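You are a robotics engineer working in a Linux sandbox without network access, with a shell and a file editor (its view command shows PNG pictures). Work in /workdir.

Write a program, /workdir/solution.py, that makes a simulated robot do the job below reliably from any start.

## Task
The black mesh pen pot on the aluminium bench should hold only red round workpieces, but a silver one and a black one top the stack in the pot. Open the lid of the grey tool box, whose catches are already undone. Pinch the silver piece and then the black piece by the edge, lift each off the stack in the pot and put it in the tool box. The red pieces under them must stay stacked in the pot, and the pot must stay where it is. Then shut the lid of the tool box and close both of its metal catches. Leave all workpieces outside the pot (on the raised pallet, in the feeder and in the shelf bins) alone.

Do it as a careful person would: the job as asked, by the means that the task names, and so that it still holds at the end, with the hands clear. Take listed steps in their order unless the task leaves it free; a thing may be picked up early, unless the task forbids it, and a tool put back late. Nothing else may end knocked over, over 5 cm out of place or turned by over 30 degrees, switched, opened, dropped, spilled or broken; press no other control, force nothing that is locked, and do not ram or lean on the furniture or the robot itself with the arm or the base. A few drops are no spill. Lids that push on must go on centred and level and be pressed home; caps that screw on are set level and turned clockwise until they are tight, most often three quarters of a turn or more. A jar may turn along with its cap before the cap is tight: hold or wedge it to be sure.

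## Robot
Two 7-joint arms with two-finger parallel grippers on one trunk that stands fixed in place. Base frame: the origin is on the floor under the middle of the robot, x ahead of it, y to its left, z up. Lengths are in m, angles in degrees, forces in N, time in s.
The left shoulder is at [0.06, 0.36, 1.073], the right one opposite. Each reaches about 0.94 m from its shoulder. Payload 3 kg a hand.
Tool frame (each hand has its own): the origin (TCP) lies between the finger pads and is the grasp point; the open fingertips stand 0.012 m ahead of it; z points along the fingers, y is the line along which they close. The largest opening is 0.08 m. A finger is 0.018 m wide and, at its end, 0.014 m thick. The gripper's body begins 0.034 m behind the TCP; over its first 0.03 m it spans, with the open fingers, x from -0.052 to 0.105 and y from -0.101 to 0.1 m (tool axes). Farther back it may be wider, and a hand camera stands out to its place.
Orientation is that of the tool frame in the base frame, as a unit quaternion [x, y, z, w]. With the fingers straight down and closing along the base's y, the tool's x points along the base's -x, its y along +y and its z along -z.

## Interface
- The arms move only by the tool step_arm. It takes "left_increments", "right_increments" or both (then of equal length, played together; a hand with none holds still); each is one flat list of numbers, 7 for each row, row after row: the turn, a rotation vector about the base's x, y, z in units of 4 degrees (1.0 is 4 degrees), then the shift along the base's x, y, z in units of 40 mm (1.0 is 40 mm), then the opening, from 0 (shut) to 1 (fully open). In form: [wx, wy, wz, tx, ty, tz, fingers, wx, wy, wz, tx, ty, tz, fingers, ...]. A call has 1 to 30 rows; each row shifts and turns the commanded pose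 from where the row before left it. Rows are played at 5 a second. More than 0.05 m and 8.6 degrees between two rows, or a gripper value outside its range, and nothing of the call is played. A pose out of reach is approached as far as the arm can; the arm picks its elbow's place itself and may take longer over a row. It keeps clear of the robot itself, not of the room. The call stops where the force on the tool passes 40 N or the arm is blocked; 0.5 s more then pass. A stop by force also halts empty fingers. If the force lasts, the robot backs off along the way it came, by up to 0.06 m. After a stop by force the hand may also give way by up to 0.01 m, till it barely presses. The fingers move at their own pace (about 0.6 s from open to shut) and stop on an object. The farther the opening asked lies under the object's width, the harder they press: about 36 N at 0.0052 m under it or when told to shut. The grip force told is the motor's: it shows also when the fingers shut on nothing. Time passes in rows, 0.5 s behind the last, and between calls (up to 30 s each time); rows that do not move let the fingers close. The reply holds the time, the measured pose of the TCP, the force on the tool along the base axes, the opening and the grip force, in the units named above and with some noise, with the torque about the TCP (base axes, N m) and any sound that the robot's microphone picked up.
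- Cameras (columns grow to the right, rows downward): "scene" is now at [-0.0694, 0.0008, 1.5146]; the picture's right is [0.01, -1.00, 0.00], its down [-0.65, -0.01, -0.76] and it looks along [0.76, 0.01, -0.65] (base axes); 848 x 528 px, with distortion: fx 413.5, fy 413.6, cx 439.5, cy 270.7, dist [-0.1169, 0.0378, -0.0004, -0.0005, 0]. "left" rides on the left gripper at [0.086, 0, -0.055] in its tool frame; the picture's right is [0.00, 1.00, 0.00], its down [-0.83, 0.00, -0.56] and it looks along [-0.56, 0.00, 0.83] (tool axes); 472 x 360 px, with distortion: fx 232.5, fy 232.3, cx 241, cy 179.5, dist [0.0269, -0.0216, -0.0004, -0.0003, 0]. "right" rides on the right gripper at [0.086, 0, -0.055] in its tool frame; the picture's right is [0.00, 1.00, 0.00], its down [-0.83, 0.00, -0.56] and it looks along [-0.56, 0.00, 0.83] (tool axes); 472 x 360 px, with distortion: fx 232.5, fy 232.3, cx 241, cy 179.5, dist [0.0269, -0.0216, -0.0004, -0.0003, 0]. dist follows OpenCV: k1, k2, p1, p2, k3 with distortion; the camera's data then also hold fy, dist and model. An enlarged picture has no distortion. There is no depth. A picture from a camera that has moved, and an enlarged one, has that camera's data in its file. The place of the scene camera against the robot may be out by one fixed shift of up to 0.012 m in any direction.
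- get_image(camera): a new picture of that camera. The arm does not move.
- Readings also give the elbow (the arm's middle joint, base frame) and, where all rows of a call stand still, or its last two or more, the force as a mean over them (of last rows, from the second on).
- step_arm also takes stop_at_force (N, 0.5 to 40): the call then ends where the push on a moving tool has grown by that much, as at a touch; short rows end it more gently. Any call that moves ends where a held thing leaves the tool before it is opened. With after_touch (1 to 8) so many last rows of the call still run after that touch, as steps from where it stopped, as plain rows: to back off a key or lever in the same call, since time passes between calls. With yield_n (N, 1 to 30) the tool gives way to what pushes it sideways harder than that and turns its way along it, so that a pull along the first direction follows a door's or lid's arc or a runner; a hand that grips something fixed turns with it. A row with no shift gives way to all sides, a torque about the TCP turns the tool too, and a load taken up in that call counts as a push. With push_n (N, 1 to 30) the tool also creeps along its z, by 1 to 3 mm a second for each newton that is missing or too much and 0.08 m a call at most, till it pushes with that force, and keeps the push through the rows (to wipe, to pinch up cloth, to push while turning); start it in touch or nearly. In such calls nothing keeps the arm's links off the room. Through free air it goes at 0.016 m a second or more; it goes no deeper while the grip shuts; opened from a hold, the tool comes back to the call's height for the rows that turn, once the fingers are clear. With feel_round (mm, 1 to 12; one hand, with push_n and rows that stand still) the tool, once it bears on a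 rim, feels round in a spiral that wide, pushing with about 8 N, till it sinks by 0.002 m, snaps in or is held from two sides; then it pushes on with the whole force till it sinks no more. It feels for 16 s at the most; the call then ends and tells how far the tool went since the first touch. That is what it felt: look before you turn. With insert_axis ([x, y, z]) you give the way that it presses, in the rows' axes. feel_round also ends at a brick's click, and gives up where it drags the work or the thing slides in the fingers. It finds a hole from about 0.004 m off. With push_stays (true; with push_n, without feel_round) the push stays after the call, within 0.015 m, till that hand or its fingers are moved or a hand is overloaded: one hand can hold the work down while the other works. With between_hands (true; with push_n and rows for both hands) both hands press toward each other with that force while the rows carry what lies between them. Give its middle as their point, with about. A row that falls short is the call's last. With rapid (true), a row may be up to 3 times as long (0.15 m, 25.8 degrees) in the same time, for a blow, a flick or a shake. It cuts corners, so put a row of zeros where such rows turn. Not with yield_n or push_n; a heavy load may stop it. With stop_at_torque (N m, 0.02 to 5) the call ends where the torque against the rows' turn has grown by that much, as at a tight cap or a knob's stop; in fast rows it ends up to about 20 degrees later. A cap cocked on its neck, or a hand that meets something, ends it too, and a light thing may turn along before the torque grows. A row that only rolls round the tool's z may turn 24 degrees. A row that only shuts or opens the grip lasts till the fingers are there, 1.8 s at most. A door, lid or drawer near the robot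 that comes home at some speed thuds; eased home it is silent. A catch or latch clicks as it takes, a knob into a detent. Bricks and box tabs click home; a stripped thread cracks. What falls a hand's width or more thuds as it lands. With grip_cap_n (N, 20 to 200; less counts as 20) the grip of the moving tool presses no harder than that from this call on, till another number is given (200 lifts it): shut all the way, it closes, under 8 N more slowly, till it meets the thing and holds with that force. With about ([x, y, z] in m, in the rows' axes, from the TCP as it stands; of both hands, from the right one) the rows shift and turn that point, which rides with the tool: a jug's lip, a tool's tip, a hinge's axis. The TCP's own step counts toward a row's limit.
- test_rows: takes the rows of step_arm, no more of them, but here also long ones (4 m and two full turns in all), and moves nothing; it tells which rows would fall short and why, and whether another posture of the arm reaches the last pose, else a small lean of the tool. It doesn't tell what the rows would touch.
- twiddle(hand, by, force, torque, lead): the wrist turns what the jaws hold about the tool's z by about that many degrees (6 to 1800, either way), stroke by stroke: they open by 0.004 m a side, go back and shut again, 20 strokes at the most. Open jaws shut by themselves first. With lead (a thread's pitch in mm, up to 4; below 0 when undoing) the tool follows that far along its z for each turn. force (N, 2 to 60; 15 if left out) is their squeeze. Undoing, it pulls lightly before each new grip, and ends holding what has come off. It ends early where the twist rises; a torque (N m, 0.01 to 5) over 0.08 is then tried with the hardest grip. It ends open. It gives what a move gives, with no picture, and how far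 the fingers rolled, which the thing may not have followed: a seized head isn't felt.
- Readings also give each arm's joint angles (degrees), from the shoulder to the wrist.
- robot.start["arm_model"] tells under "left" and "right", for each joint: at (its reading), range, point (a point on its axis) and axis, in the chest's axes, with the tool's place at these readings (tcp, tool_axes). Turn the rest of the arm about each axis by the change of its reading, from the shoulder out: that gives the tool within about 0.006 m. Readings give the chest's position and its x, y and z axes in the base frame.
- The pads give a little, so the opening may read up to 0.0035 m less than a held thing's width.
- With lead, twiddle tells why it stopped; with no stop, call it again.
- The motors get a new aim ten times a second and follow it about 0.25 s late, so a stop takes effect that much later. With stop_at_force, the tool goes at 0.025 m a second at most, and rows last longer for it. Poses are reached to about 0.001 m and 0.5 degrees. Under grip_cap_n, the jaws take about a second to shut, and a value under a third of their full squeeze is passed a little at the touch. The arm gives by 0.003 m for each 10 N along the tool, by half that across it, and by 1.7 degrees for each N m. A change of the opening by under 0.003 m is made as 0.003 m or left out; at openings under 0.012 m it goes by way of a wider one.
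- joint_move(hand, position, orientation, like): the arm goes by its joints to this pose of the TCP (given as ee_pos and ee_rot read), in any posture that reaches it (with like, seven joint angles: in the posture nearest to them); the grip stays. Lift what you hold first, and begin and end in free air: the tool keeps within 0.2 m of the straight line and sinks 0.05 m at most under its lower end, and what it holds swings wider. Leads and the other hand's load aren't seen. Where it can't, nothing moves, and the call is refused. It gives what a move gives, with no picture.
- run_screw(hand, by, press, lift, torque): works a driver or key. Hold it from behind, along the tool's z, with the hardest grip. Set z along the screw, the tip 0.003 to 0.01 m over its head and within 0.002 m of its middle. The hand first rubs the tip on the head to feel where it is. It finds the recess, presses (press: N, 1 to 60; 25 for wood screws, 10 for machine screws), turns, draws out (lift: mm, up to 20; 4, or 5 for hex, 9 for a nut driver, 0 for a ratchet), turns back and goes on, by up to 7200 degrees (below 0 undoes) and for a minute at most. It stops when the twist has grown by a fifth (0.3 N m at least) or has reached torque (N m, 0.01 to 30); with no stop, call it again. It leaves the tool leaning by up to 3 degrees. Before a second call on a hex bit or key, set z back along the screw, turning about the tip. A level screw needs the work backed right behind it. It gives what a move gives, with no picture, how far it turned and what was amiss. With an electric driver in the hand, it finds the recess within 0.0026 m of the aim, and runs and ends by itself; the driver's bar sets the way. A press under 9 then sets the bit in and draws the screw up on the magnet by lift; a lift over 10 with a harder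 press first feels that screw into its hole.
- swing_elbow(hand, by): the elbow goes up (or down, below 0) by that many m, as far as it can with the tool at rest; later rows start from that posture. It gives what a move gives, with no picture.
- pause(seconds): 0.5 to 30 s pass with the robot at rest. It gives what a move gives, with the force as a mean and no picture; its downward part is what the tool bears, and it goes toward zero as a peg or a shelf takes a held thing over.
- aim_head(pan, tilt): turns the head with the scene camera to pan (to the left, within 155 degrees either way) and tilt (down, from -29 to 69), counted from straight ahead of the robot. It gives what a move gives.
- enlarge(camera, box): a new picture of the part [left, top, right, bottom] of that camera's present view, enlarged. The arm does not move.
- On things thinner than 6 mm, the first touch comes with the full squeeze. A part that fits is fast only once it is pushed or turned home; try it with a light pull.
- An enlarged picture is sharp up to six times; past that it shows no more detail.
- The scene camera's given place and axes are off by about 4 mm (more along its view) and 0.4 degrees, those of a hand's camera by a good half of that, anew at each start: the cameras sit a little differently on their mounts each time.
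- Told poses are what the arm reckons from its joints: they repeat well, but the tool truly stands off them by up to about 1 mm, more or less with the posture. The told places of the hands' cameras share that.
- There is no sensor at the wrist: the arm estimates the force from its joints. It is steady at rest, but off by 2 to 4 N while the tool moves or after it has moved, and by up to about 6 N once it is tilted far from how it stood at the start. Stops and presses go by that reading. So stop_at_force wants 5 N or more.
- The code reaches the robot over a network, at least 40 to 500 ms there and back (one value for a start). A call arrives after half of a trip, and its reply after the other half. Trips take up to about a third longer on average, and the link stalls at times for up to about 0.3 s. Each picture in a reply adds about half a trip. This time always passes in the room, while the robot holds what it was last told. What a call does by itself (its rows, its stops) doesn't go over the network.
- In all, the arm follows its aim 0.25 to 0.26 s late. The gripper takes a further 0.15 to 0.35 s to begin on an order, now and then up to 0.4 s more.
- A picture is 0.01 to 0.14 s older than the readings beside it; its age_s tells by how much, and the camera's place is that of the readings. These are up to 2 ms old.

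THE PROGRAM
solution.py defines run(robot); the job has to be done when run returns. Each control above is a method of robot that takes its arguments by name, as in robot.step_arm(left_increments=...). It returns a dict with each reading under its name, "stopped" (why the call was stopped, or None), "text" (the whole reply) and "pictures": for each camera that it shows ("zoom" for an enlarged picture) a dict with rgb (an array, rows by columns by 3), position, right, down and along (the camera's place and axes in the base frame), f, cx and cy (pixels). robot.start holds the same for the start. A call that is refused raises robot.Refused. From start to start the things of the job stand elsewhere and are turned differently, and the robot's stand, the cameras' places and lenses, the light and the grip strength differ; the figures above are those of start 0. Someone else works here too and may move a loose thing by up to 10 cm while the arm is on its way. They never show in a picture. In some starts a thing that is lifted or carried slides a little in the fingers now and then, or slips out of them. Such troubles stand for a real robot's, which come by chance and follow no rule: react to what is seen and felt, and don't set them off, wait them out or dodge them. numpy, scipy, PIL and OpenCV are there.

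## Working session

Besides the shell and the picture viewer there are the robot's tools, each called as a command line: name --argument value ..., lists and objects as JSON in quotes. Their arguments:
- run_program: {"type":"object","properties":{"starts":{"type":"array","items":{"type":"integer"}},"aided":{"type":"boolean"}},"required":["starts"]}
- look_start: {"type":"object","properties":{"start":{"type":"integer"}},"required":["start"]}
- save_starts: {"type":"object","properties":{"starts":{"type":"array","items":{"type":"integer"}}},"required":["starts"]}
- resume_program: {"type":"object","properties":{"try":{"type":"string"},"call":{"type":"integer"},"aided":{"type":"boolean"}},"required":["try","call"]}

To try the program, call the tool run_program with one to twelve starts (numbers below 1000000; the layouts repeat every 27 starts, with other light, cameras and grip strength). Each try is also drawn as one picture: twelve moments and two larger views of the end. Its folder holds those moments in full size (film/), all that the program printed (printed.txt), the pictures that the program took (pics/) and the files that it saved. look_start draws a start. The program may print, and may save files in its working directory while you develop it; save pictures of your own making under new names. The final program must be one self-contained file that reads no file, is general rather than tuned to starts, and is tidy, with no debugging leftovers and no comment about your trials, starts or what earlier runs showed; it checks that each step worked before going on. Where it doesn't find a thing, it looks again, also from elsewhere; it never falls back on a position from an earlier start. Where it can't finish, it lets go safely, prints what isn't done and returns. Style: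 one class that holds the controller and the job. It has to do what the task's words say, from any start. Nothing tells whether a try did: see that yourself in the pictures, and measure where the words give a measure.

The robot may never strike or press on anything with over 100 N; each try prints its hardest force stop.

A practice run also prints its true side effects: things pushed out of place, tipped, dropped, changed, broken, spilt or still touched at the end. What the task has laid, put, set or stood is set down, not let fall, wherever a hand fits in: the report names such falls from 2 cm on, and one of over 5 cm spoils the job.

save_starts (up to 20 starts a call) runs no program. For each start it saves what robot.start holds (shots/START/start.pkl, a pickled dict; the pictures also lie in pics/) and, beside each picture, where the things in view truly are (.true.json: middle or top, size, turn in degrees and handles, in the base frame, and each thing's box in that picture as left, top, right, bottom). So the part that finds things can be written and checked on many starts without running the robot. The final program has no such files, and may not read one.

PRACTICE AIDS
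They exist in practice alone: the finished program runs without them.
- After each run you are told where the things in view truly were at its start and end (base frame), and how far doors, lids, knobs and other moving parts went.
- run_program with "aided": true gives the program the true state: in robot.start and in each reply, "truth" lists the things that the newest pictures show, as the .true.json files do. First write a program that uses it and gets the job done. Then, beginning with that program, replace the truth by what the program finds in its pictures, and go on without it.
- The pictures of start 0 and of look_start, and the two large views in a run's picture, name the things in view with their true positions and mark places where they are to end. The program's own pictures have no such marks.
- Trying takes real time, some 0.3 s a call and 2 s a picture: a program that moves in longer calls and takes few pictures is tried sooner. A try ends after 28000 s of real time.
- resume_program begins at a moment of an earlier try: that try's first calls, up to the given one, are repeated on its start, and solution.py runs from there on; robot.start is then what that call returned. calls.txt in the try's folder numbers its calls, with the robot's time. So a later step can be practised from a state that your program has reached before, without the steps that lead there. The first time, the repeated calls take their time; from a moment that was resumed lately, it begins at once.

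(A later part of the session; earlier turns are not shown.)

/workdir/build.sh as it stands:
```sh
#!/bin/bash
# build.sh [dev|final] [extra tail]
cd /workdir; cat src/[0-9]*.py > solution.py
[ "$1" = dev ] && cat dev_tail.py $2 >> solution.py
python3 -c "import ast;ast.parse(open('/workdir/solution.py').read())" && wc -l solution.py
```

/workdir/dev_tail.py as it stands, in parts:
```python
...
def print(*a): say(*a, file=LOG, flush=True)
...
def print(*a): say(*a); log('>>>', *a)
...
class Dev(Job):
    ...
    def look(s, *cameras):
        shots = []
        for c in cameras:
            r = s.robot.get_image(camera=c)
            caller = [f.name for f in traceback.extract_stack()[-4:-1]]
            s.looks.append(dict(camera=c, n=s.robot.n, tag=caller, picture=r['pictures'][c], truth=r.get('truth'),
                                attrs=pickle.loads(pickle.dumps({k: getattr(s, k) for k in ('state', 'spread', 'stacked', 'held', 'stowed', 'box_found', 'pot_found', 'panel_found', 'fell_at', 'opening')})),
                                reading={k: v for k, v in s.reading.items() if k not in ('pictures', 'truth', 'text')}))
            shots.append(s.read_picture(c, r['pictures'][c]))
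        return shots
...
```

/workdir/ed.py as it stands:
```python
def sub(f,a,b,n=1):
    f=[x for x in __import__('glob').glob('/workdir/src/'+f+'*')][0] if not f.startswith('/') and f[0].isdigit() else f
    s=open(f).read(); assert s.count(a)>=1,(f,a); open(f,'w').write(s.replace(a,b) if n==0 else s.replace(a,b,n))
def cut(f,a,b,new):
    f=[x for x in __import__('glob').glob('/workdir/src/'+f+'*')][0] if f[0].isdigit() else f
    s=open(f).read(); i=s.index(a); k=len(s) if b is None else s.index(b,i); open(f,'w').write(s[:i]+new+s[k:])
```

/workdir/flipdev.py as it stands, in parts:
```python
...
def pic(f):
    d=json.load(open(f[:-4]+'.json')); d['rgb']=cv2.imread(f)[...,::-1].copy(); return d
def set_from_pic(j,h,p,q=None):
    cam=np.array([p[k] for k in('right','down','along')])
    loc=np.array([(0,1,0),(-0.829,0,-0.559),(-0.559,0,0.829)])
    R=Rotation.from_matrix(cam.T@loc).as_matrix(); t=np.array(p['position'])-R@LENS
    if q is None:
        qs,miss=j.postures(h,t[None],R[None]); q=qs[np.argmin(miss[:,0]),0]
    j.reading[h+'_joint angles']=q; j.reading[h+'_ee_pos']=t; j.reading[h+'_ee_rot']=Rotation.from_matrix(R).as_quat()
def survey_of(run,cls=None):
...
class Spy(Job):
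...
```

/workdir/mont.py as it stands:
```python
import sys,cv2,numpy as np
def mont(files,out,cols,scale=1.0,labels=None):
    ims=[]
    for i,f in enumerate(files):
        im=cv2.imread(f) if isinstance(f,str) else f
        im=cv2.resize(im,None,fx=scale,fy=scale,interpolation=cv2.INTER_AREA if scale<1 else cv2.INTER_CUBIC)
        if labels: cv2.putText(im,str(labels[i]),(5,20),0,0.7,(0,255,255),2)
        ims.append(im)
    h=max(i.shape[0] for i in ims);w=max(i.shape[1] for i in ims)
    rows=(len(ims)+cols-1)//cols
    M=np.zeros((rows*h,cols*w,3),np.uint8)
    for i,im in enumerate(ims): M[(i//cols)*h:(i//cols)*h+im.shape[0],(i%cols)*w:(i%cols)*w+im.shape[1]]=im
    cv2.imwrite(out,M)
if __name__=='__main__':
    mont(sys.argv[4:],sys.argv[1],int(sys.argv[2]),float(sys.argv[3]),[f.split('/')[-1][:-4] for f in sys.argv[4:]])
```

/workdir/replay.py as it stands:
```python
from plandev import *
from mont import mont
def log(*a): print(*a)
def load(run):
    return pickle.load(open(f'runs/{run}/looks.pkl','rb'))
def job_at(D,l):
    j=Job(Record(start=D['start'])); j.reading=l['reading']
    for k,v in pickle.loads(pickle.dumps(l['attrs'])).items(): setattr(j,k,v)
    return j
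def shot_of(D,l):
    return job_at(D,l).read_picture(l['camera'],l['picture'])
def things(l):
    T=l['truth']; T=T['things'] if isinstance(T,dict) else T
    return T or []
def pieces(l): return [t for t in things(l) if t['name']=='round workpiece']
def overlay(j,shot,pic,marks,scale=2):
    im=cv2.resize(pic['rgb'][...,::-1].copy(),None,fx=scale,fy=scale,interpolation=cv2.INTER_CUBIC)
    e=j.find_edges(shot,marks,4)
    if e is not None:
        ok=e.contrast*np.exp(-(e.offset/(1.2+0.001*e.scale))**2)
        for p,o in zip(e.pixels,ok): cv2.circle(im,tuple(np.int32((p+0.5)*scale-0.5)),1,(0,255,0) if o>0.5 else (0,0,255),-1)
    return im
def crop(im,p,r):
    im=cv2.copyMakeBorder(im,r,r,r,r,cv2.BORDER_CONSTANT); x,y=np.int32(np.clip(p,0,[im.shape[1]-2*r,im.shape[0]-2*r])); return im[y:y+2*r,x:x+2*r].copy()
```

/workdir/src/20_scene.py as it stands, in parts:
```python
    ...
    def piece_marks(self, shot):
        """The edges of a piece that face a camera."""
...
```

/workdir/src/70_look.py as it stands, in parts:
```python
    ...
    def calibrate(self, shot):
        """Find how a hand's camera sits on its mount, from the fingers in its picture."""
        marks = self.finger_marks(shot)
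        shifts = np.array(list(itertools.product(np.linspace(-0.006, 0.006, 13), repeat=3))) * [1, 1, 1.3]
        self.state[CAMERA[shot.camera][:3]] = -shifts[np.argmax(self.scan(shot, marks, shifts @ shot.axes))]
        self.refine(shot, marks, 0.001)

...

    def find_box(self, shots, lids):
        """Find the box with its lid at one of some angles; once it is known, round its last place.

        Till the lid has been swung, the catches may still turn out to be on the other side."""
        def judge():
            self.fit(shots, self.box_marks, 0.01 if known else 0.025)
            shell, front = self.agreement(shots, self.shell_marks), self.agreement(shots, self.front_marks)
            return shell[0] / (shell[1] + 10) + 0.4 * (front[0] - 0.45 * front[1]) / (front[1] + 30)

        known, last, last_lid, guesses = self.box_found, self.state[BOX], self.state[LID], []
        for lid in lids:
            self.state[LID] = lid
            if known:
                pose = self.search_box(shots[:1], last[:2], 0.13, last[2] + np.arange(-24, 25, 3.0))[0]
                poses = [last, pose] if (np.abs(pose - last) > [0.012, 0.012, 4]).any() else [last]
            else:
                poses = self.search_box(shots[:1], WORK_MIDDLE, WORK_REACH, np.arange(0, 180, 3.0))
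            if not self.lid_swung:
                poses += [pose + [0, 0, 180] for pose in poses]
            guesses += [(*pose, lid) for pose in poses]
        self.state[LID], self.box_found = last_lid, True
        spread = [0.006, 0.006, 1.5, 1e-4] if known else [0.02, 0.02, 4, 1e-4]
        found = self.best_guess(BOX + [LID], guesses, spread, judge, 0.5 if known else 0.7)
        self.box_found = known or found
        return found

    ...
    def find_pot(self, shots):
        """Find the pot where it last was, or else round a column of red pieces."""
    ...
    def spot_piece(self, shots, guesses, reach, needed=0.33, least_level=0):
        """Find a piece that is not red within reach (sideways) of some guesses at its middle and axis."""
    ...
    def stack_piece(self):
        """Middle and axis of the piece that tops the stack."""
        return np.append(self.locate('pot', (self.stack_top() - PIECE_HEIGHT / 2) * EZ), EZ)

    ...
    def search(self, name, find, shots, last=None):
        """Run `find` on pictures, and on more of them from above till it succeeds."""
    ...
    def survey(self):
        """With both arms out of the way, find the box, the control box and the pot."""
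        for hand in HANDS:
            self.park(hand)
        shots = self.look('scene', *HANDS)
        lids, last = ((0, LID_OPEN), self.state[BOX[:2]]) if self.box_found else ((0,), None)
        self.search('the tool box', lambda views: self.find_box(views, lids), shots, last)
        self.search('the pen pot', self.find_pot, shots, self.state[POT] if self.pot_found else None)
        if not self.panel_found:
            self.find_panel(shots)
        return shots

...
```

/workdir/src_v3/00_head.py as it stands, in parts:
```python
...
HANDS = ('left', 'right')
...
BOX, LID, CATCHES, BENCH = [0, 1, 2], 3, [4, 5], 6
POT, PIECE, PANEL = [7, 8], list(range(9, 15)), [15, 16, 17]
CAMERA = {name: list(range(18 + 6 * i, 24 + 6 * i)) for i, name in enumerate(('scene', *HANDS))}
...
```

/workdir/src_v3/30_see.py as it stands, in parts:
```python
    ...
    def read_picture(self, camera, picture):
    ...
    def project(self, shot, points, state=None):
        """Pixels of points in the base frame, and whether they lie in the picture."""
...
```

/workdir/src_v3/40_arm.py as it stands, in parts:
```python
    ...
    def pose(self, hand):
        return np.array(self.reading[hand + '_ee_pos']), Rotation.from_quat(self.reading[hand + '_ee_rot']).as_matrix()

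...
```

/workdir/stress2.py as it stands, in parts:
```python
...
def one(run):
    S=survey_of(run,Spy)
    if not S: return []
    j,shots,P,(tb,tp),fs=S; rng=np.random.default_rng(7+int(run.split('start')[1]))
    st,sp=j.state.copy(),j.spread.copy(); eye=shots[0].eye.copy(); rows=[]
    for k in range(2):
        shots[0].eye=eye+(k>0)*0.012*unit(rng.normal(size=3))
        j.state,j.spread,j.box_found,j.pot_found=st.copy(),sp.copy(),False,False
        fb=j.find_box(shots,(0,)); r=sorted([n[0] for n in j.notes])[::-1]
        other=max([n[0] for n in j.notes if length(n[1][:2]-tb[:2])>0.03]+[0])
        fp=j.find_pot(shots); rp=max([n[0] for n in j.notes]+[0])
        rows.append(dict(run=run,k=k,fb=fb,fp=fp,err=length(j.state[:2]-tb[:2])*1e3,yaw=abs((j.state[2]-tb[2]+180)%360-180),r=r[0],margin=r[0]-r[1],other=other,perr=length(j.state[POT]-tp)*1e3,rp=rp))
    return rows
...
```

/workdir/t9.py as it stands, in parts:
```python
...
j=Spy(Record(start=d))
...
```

View /workdir/v/a.png

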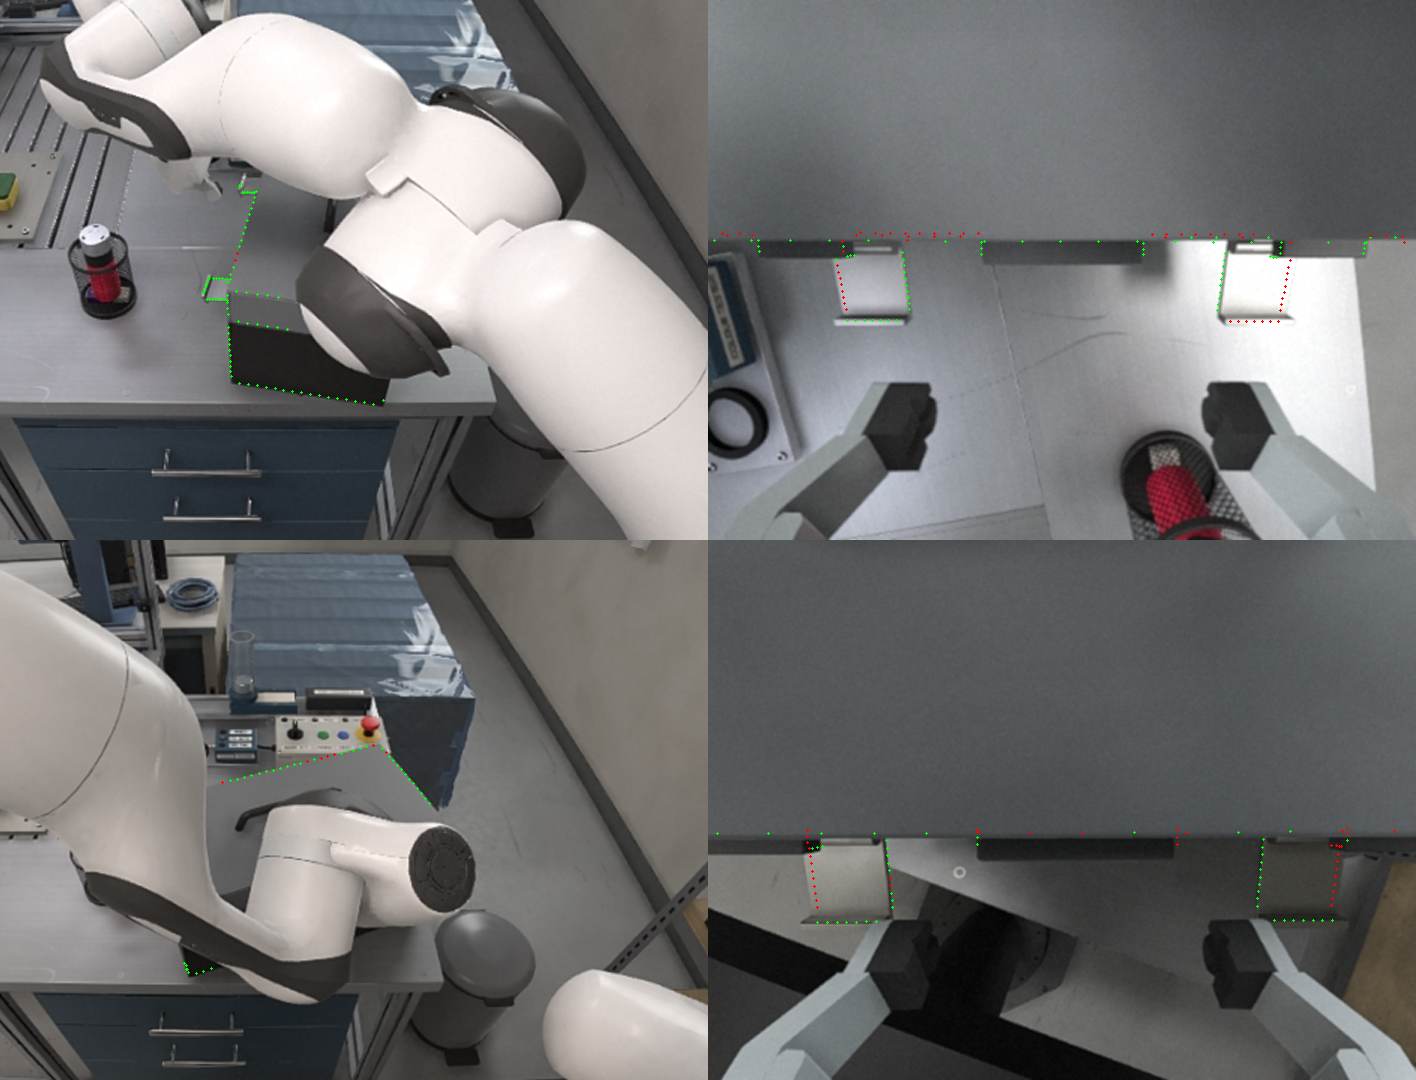

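```bash
cd /workdir; export OMP_NUM_THREADS=1; python3 - <<'EOF'
from ed import *
sub('70','''    def find_box(self, shots, lids):
        """Find the box with its lid at one of some angles; once it is known, round its last place.

        Till the lid has been swung, the catches may still turn out to be on the other side."""
''','''    def find_box(self, shots, lids, turns=(0,)):
        """Find the box, with its lid and its turn out of some angles; once it is known, round its last place."""
''')
sub('70','''            if not self.lid_swung:
                poses += [pose + [0, 0, 180] for pose in poses]
            guesses += [(*pose, lid) for pose in poses]
''','''            guesses += [(x, y, yaw + extra, lid) for x, y, yaw in poses for extra in turns]
''')
sub('70','''        """With both arms out of the way, find the box, the control box and the pot."""
''','''        """With both arms out of the way, find the box, the control box and the pot.

        Till the lid has been swung, the catches may still turn out to be on the box's other side."""
''')
sub('70','''        self.search('the tool box', lambda views: self.find_box(views, lids), shots, last)
''','''        turns = (0,) if self.lid_swung else (0, 180)
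        self.search('the tool box', lambda views: self.find_box(views, lids, turns), shots, last)
''')
EOF
sed -i 's/j.find_box(shots,(0,))/j.find_box(shots,(0,),(0,180))/' flipdev.py stress2.py t9.py
cat > t12.py <<'EOF'
from flipdev import *
run='030_start3057'
d=pickle.load(open('shots/3057/start.pkl','rb')); j=Spy(Record(start=d))
fs=sorted(glob.glob(f'runs/{run}/pics/*.png'))[3:]; P=[pic(f) for f in fs[:10]]
for h,p in zip(HANDS,P): j.calibrate(j.read_picture(h,p))
for h,p in zip(HANDS,P[3:]): set_from_pic(j,h,p,j.rest[h])
shots=[j.read_picture(c,p) for c,p in zip(CAMERA,P[2:])]
print(j.find_box(shots,(0,),(0,180)), np.round(j.state[BOX],3),[round(n[0],2) for n in j.notes])
j.state[2]+=180
shots=[j.read_picture(c,p) for c,p in zip(CAMERA,P[7:])]
print(j.find_box(shots,(0,105),(0,180)), np.round(j.state[BOX],3),[round(n[0],2) for n in j.notes])
EOF
python3 t12.py; for s in 138 6871 8090 10452; do echo == $s; cat runs/030_start$s/printed.txt; done
```

```text
True [ 4.97000e-01 -4.50000e-02  2.66968e+02] [np.float64(0.71), np.float64(0.9), np.float64(0.49), np.float64(0.31), np.float64(0.28), np.float64(0.26)]
True [ 4.97000e-01 -4.50000e-02  6.27002e+02] [np.float64(0.73), np.float64(0.9), np.float64(0.22), np.float64(0.31), np.float64(0.06), np.float64(0.05)]
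== 138
While trying to put the silver piece in the box: the piece slipped from the fingers.
While trying to put the black piece in the box: the fingers missed the black piece.
The job is done.
== 6871
While trying to put the silver piece in the box: the piece slipped from the fingers.
The job is done.
== 8090
While trying to put the black piece in the box: the piece slipped from the fingers.
The job is done.
== 10452
The job is done.
```

View /workdir/runs/030_start138/film.png

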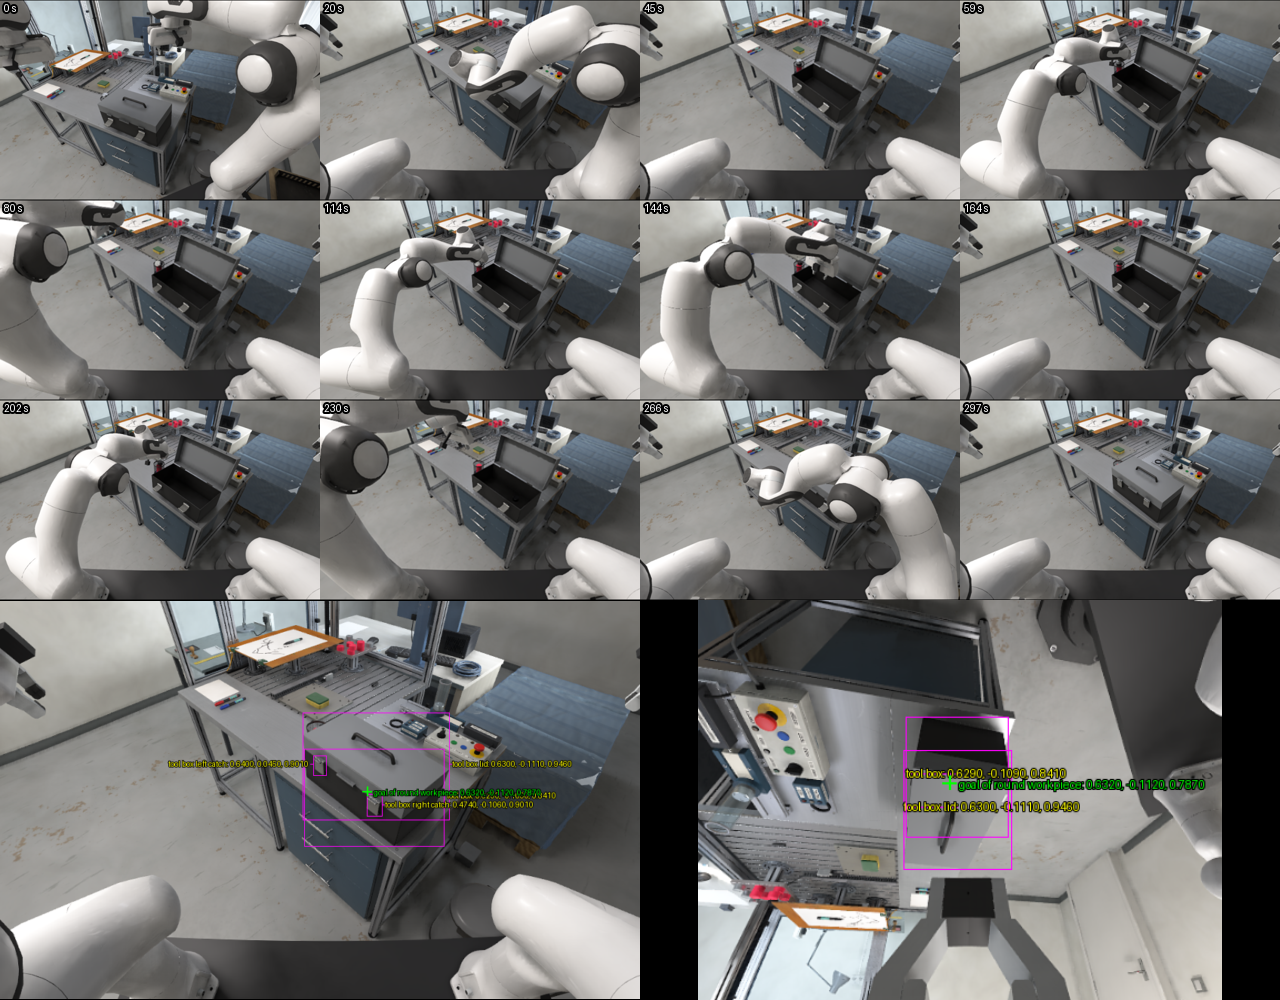

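```bash
cd /workdir; cat show.py; for s in 138 6871 8090; do echo == $s; ls runs/030_start$s/pics/*.png | xargs -n1 basename | sed 's/.png//' | tr '\n' ' '; echo; done
```

```text
from replay import *
# show.py r scale run:n ...   crops round the pot
r,sc=int(sys.argv[1]),float(sys.argv[2]); ims=[];lab=[];cache={}
for a in sys.argv[3:]:
    run,ns=a.split(':'); D=cache.setdefault(run,load(run))
    for l in D['looks']:
        if str(l['n']) in ns.split(','):
            j=job_at(D,l); sh=shot_of(D,l); p=j.project(sh,j.locate('pot',0.1*EZ))[0] if r else None
            im=l['picture']['rgb'][...,::-1].copy()
            ims.append(cv2.resize(crop(im,p,r) if r else im,None,fx=sc,fy=sc,interpolation=cv2.INTER_CUBIC)); lab.append(run[-2:]+':%d'%l['n'])
mont(ims,'v/a.png',max(1,int(1700//ims[0].shape[1])),1.0,lab)
== 138
000_left 000_right 000_scene 001_left 002_right 009_scene 010_left 011_right 017_scene 018_right 029_scene 030_right 035_scene 036_left 037_right 042_scene 043_left 046_scene 047_left 058_scene 059_left 060_right 066_left 070_left 076_scene 077_left 080_scene 081_left 088_left 093_scene 094_left 101_left 106_scene 107_left 109_scene 110_left 121_scene 122_left 123_right 129_left 135_left 139_scene 140_left 143_scene 144_left 150_left 154_scene 155_left 161_left 169_scene 170_right 181_scene 182_right 184_scene 185_right 194_scene 195_right 
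== 6871
000_left 000_right 000_scene 001_left 002_right 009_scene 010_left 011_right 016_scene 017_right 029_scene 030_right 033_scene 034_left 035_right 041_scene 042_right 045_scene 046_right 052_right 057_scene 058_right 067_scene 068_left 069_right 070_scene 071_left 072_right 078_right 082_right 087_scene 088_right 091_scene 092_right 099_right 103_scene 104_right 111_right 117_scene 118_right 128_scene 129_right 132_scene 133_right 142_scene 143_right 
== 8090
000_left 000_right 000_scene 001_left 002_right 009_scene 010_left 011_right 017_scene 018_right 030_scene 031_right 036_scene 037_left 038_right 042_scene 043_left 046_scene 047_left 053_left 057_scene 058_left 065_left 074_scene 075_right 078_scene 079_right 086_right 094_scene 095_left 096_right 097_scene 098_left 099_right 105_right 110_right 116_scene 117_right 127_scene 128_right 137_scene 138_left 147_scene 148_left 
```

```bash
cd /workdir; cat > pm.py <<'EOF'
import sys,cv2,glob
from mont import mont
# pm.py cols scale run:n,n ...  montage of saved pictures
ims=[];lab=[]
for a in sys.argv[3:]:
    run,ns=a.split(':')
    for n in ns.split(','):
        f=glob.glob(f'runs/{run}/pics/{int(n):03d}_*.png')[0]; im=cv2.imread(f)
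        if 'scene' in f: im=im[40:400,200:672]
        ims.append(im); lab.append(run[9:]+':'+n)
mont(ims,'v/a.png',int(sys.argv[1]),float(sys.argv[2]),lab)
EOF
python3 pm.py 4 0.9 030_start138:107,110,129,135,144,150,161,101 030_start6871:52,58,78,82,111 030_start8090:86,105,110
```

```text
(no output)
```

View /workdir/v/a.png

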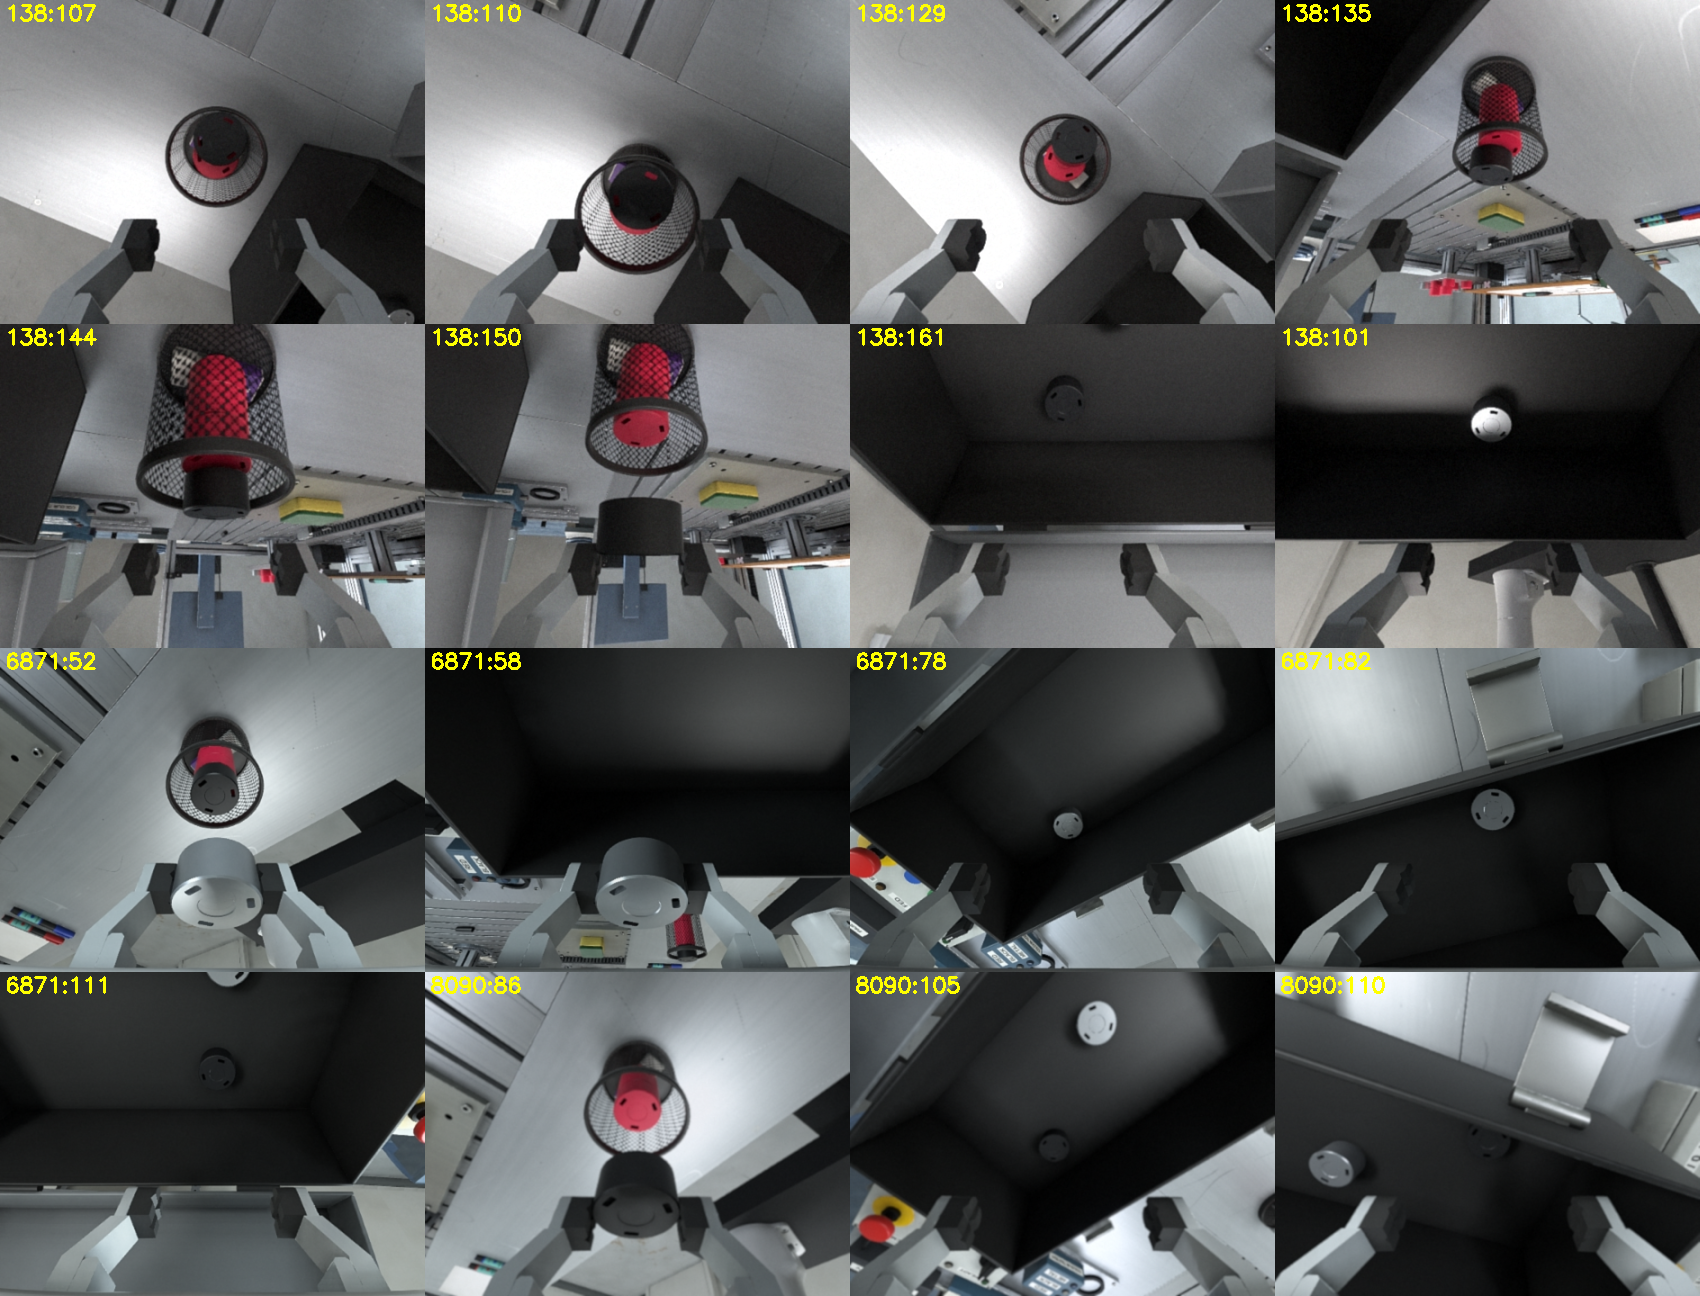

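```bash
cd /workdir; sed -i "s/'fell_at', 'opening')/'fell_at', 'opening', 'lid_swung')/" dev_tail.py; ./build.sh dev; cat lg.sh
```

```text
1566 solution.py
#!/bin/bash
# compact log view: lg.sh run [head count]
echo "== $1"; sed -e 's/ catches \[.*//; s/true tilt/tt/; s/  */ /g; s/While trying to put the//; s/the force on the tool changed.*/force/; s/; the commanded pose.*//; s/ t=[0-9.]*//' runs/$1/log.txt | awk '/DROP|left the tool/{f=1} f' | grep -v 'follow #\|travel post\|^box.* ok\|^pot.* ok' | cut -c1-130 | head -${2:-50}
```

run_program --starts '[138,3057]' --aided true

```text
start 138: the program ran to its end; ended at 192 s after 118 calls; force stops 0; side effects: none; picture: runs/032_start138/film.png
truly, at the start (base frame, m): tool box lid middle [0.629, -0.106, 0.946], turned to -0.0 degrees (shut 0.0, open 105.0); round workpiece middle [0.877, 0.057, 0.897], turned -135.0 degrees; tool box middle [0.628, -0.104, 0.841], turned -47.0 degrees; round workpiece middle [0.877, 0.057, 0.874], turned -135.0 degrees; tool box left catch middle [0.624, 0.066, 0.861], turned to 100.0 degrees (shut 0.0, open 100.0); tool box right catch middle [0.459, -0.086, 0.861], turned to 100.0 degrees (shut 0.0, open 100.0); round workpiece middle [0.877, 0.057, 0.852], turned -135.0 degrees
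truly, at the end (base frame, m): tool box lid middle [0.631, -0.112, 0.946], turned to -0.0 degrees (shut 0.0, open 105.0); round workpiece middle [0.551, -0.135, 0.795], turned 16.0 degrees; tool box middle [0.63, -0.11, 0.841], turned -47.0 degrees; round workpiece middle [0.638, -0.074, 0.795], turned -163.0 degrees; tool box left catch middle [0.64, 0.045, 0.901], turned to 0.0 degrees (shut 0.0, open 100.0); tool box right catch middle [0.475, -0.107, 0.901], turned to 0.0 degrees (shut 0.0, open 100.0)
truly, parts that move: tool box lid turns from 0 (shut) to 105 (open) degrees: -0 at the start, -0 to 105 on the way, -0 at the end; tool box left catch turns from 0 (shut) to 100 (open) degrees: 100 at the start, -0 to 100 on the way, 0 at the end; tool box right catch turns from 0 (shut) to 100 (open) degrees: 100 at the start, -0 to 100 on the way, 0 at the end; main switch turns from 0 (shut) to 90 (open) degrees: 0 at the start, 0 to 0 on the way, 0 at the end; FEED key slides from 0 (shut) to 2 (open) mm: -0 at the start, -0 to -0 on the way, -0 at the end; TEST key slides from 0 (shut) to 2 (open) mm: -0 at the start, -0 to -0 on the way, -0 at the end; emergency stop button slides from 0 (shut) to 6 (open) mm: 0 at the start, 0 to 0 on the way, 0 at the end; top bench drawer unit drawer slides from 0 (shut) to 455 (open) mm: 0 at the start, 0 to 0 on the way, 0 at the end
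The job is done.

start 3057: the program ran to its end; ended at 227 s after 122 calls; force stops 0; side effects: none; picture: runs/032_start3057/film.png
truly, at the start (base frame, m): tool box lid middle [0.5, -0.043, 0.946], turned to -0.0 degrees (shut 0.0, open 105.0); round workpiece middle [0.48, 0.21, 0.897], turned -90.0 degrees; tool box middle [0.5, -0.041, 0.841], turned -93.0 degrees; round workpiece middle [0.48, 0.21, 0.874], turned -90.0 degrees; tool box left catch middle [0.619, 0.081, 0.861], turned to 100.0 degrees (shut 0.0, open 100.0); tool box right catch middle [0.395, 0.093, 0.861], turned to 100.0 degrees (shut 0.0, open 100.0); round workpiece middle [0.48, 0.21, 0.852], turned -90.0 degrees
truly, at the end (base frame, m): tool box lid middle [0.496, -0.049, 0.946], turned to -0.0 degrees (shut 0.0, open 105.0); tool box middle [0.496, -0.047, 0.841], turned -93.0 degrees; tool box left catch middle [0.614, 0.054, 0.901], turned to 0.0 degrees (shut 0.0, open 100.0); tool box right catch middle [0.39, 0.066, 0.901], turned to 0.0 degrees (shut 0.0, open 100.0); round workpiece middle [0.48, 0.21, 0.852], turned -90.0 degrees
truly, parts that move: tool box lid turns from 0 (shut) to 105 (open) degrees: -0 at the start, -0 to 105 on the way, -0 at the end; tool box left catch turns from 0 (shut) to 100 (open) degrees: 100 at the start, -0 to 100 on the way, 0 at the end; tool box right catch turns from 0 (shut) to 100 (open) degrees: 100 at the start, -0 to 100 on the way, 0 at the end; main switch turns from 0 (shut) to 90 (open) degrees: 0 at the start, 0 to 0 on the way, 0 at the end; FEED key slides from 0 (shut) to 2 (open) mm: -0 at the start, -0 to -0 on the way, -0 at the end; emergency stop button slides from 0 (shut)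 to 6 (open) mm: 0 at the start, 0 to 0 on the way, 0 at the end; TEST key slides from 0 (shut) to 2 (open) mm: -0 at the start, -0 to -0 on the way, -0 at the end; top bench drawer unit drawer slides from 0 (shut) to 455 (open) mm: 0 at the start, 0 to 0 on the way, 0 at the end
The job is done.
```

```bash
cd /workdir; export OMP_NUM_THREADS=1; cat > t13.py <<'EOF'
from flipdev import *
run='030_start138'
j,shots,P,(tb,tp),fs=survey_of(run,Spy)
j.find_box(shots,(0,),(0,180)); j.find_pot(shots); print('pot',j.state[POT],tp); j.state[LID]=105
def get(n): return pic(glob.glob(f'runs/{run}/pics/{n:03d}_*.png')[0])
ims=[];lab=[]
for ns,stacked,w in (((42,43),5,.08),((46,47),5,.056),((76,77),4,.08),((80,81),4,.056),((106,107),4,.056),((109,110),4,.056)):
    j.stacked=stacked; ps=[get(n) for n in ns]; set_from_pic(j,'left',ps[1]); j.reading['left_width']=w
    sh=[j.read_picture(c,p) for c,p in zip(('scene','left'),ps)]
    ok=j.find_pot(sh); rp=max(n[0] for n in j.notes); j.state[PIECE]=j.stack_piece(); exp=j.state[PIECE[:3]]
    ok2=j.spot_piece(sh[1:],[j.state[PIECE]],0.02)
    t,R=j.pose('left')
    print(ns,ok,'%.2f'%rp,np.round(j.state[POT],4),ok2,'%.2f'%max(n[0] for n in j.notes),np.round((j.state[PIECE[:3]]-exp)*1e3,1),np.round(j.state[PIECE[3:]],2),'in tool',np.round((j.state[PIECE[:3]]-t)@R*1e3,1),'lean %.0f'%np.degrees(np.arcsin(R[2,0])))
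    im=overlay(j,sh[1],ps[1],j.piece_marks(sh[1]),3); ims.append(crop(im,j.project(sh[1],j.state[PIECE[:3]])[0]*3,270)); lab.append(str(ns[1]))
mont(ims,'v/a.png',3,1.0,lab)
EOF
python3 t13.py; sed -n 88,100p runs/030_start138/calls.txt | tr '\n' ';'
```

```text
pot [0.87565054 0.05610939] [0.877 0.057]
(42, 43) True 0.67 [0.8758 0.0571] True 0.53 [ 0.6  0.1 -0.4] [ 0.01 -0.01  1.  ] in tool [ 2.7  0.1 75.9] lean -24
(46, 47) True 0.62 [0.8766 0.057 ] True 0.58 [ 1.4  0.3 -0.9] [0.01 0.   1.  ] in tool [ 2.6  1.1 35.3] lean -25
(76, 77) True 0.73 [0.8767 0.0575] True 0.49 [-9.8  8.3  0. ] [ 0.01 -0.    1.  ] in tool [-7.7 -2.3 85.1] lean 24
(80, 81) True 0.77 [0.8769 0.0575] True 0.45 [-10.5   6.6   0.1] [-0.  0.  1.] in tool [-7.4 -0.3 43.7] lean 24
(106, 107) True 0.81 [0.8771 0.0565] True 0.62 [14.4 -8.5  0.2] [-0.  0.  1.] in tool [ 8.5  3.8 91.3] lean 24
(109, 110) True 0.74 [0.8772 0.057 ] True 0.70 [14.7 -7.9 -0.2] [ 0. -0.  1.] in tool [-7.3  0.6 45.4] lean 24
88 144.4 s joint_move;89 145.7 s joint_move;90 147.4 s joint_move;91 147.4 s get_image;92 147.6 s get_image;93 149.3 s step_arm;94 149.4 s get_image;95 149.5 s get_image;96 150.7 s step_arm;97 152.7 s step_arm;98 153.5 s step_arm;99 155.1 s step_arm;100 156.4 s step_arm;
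```

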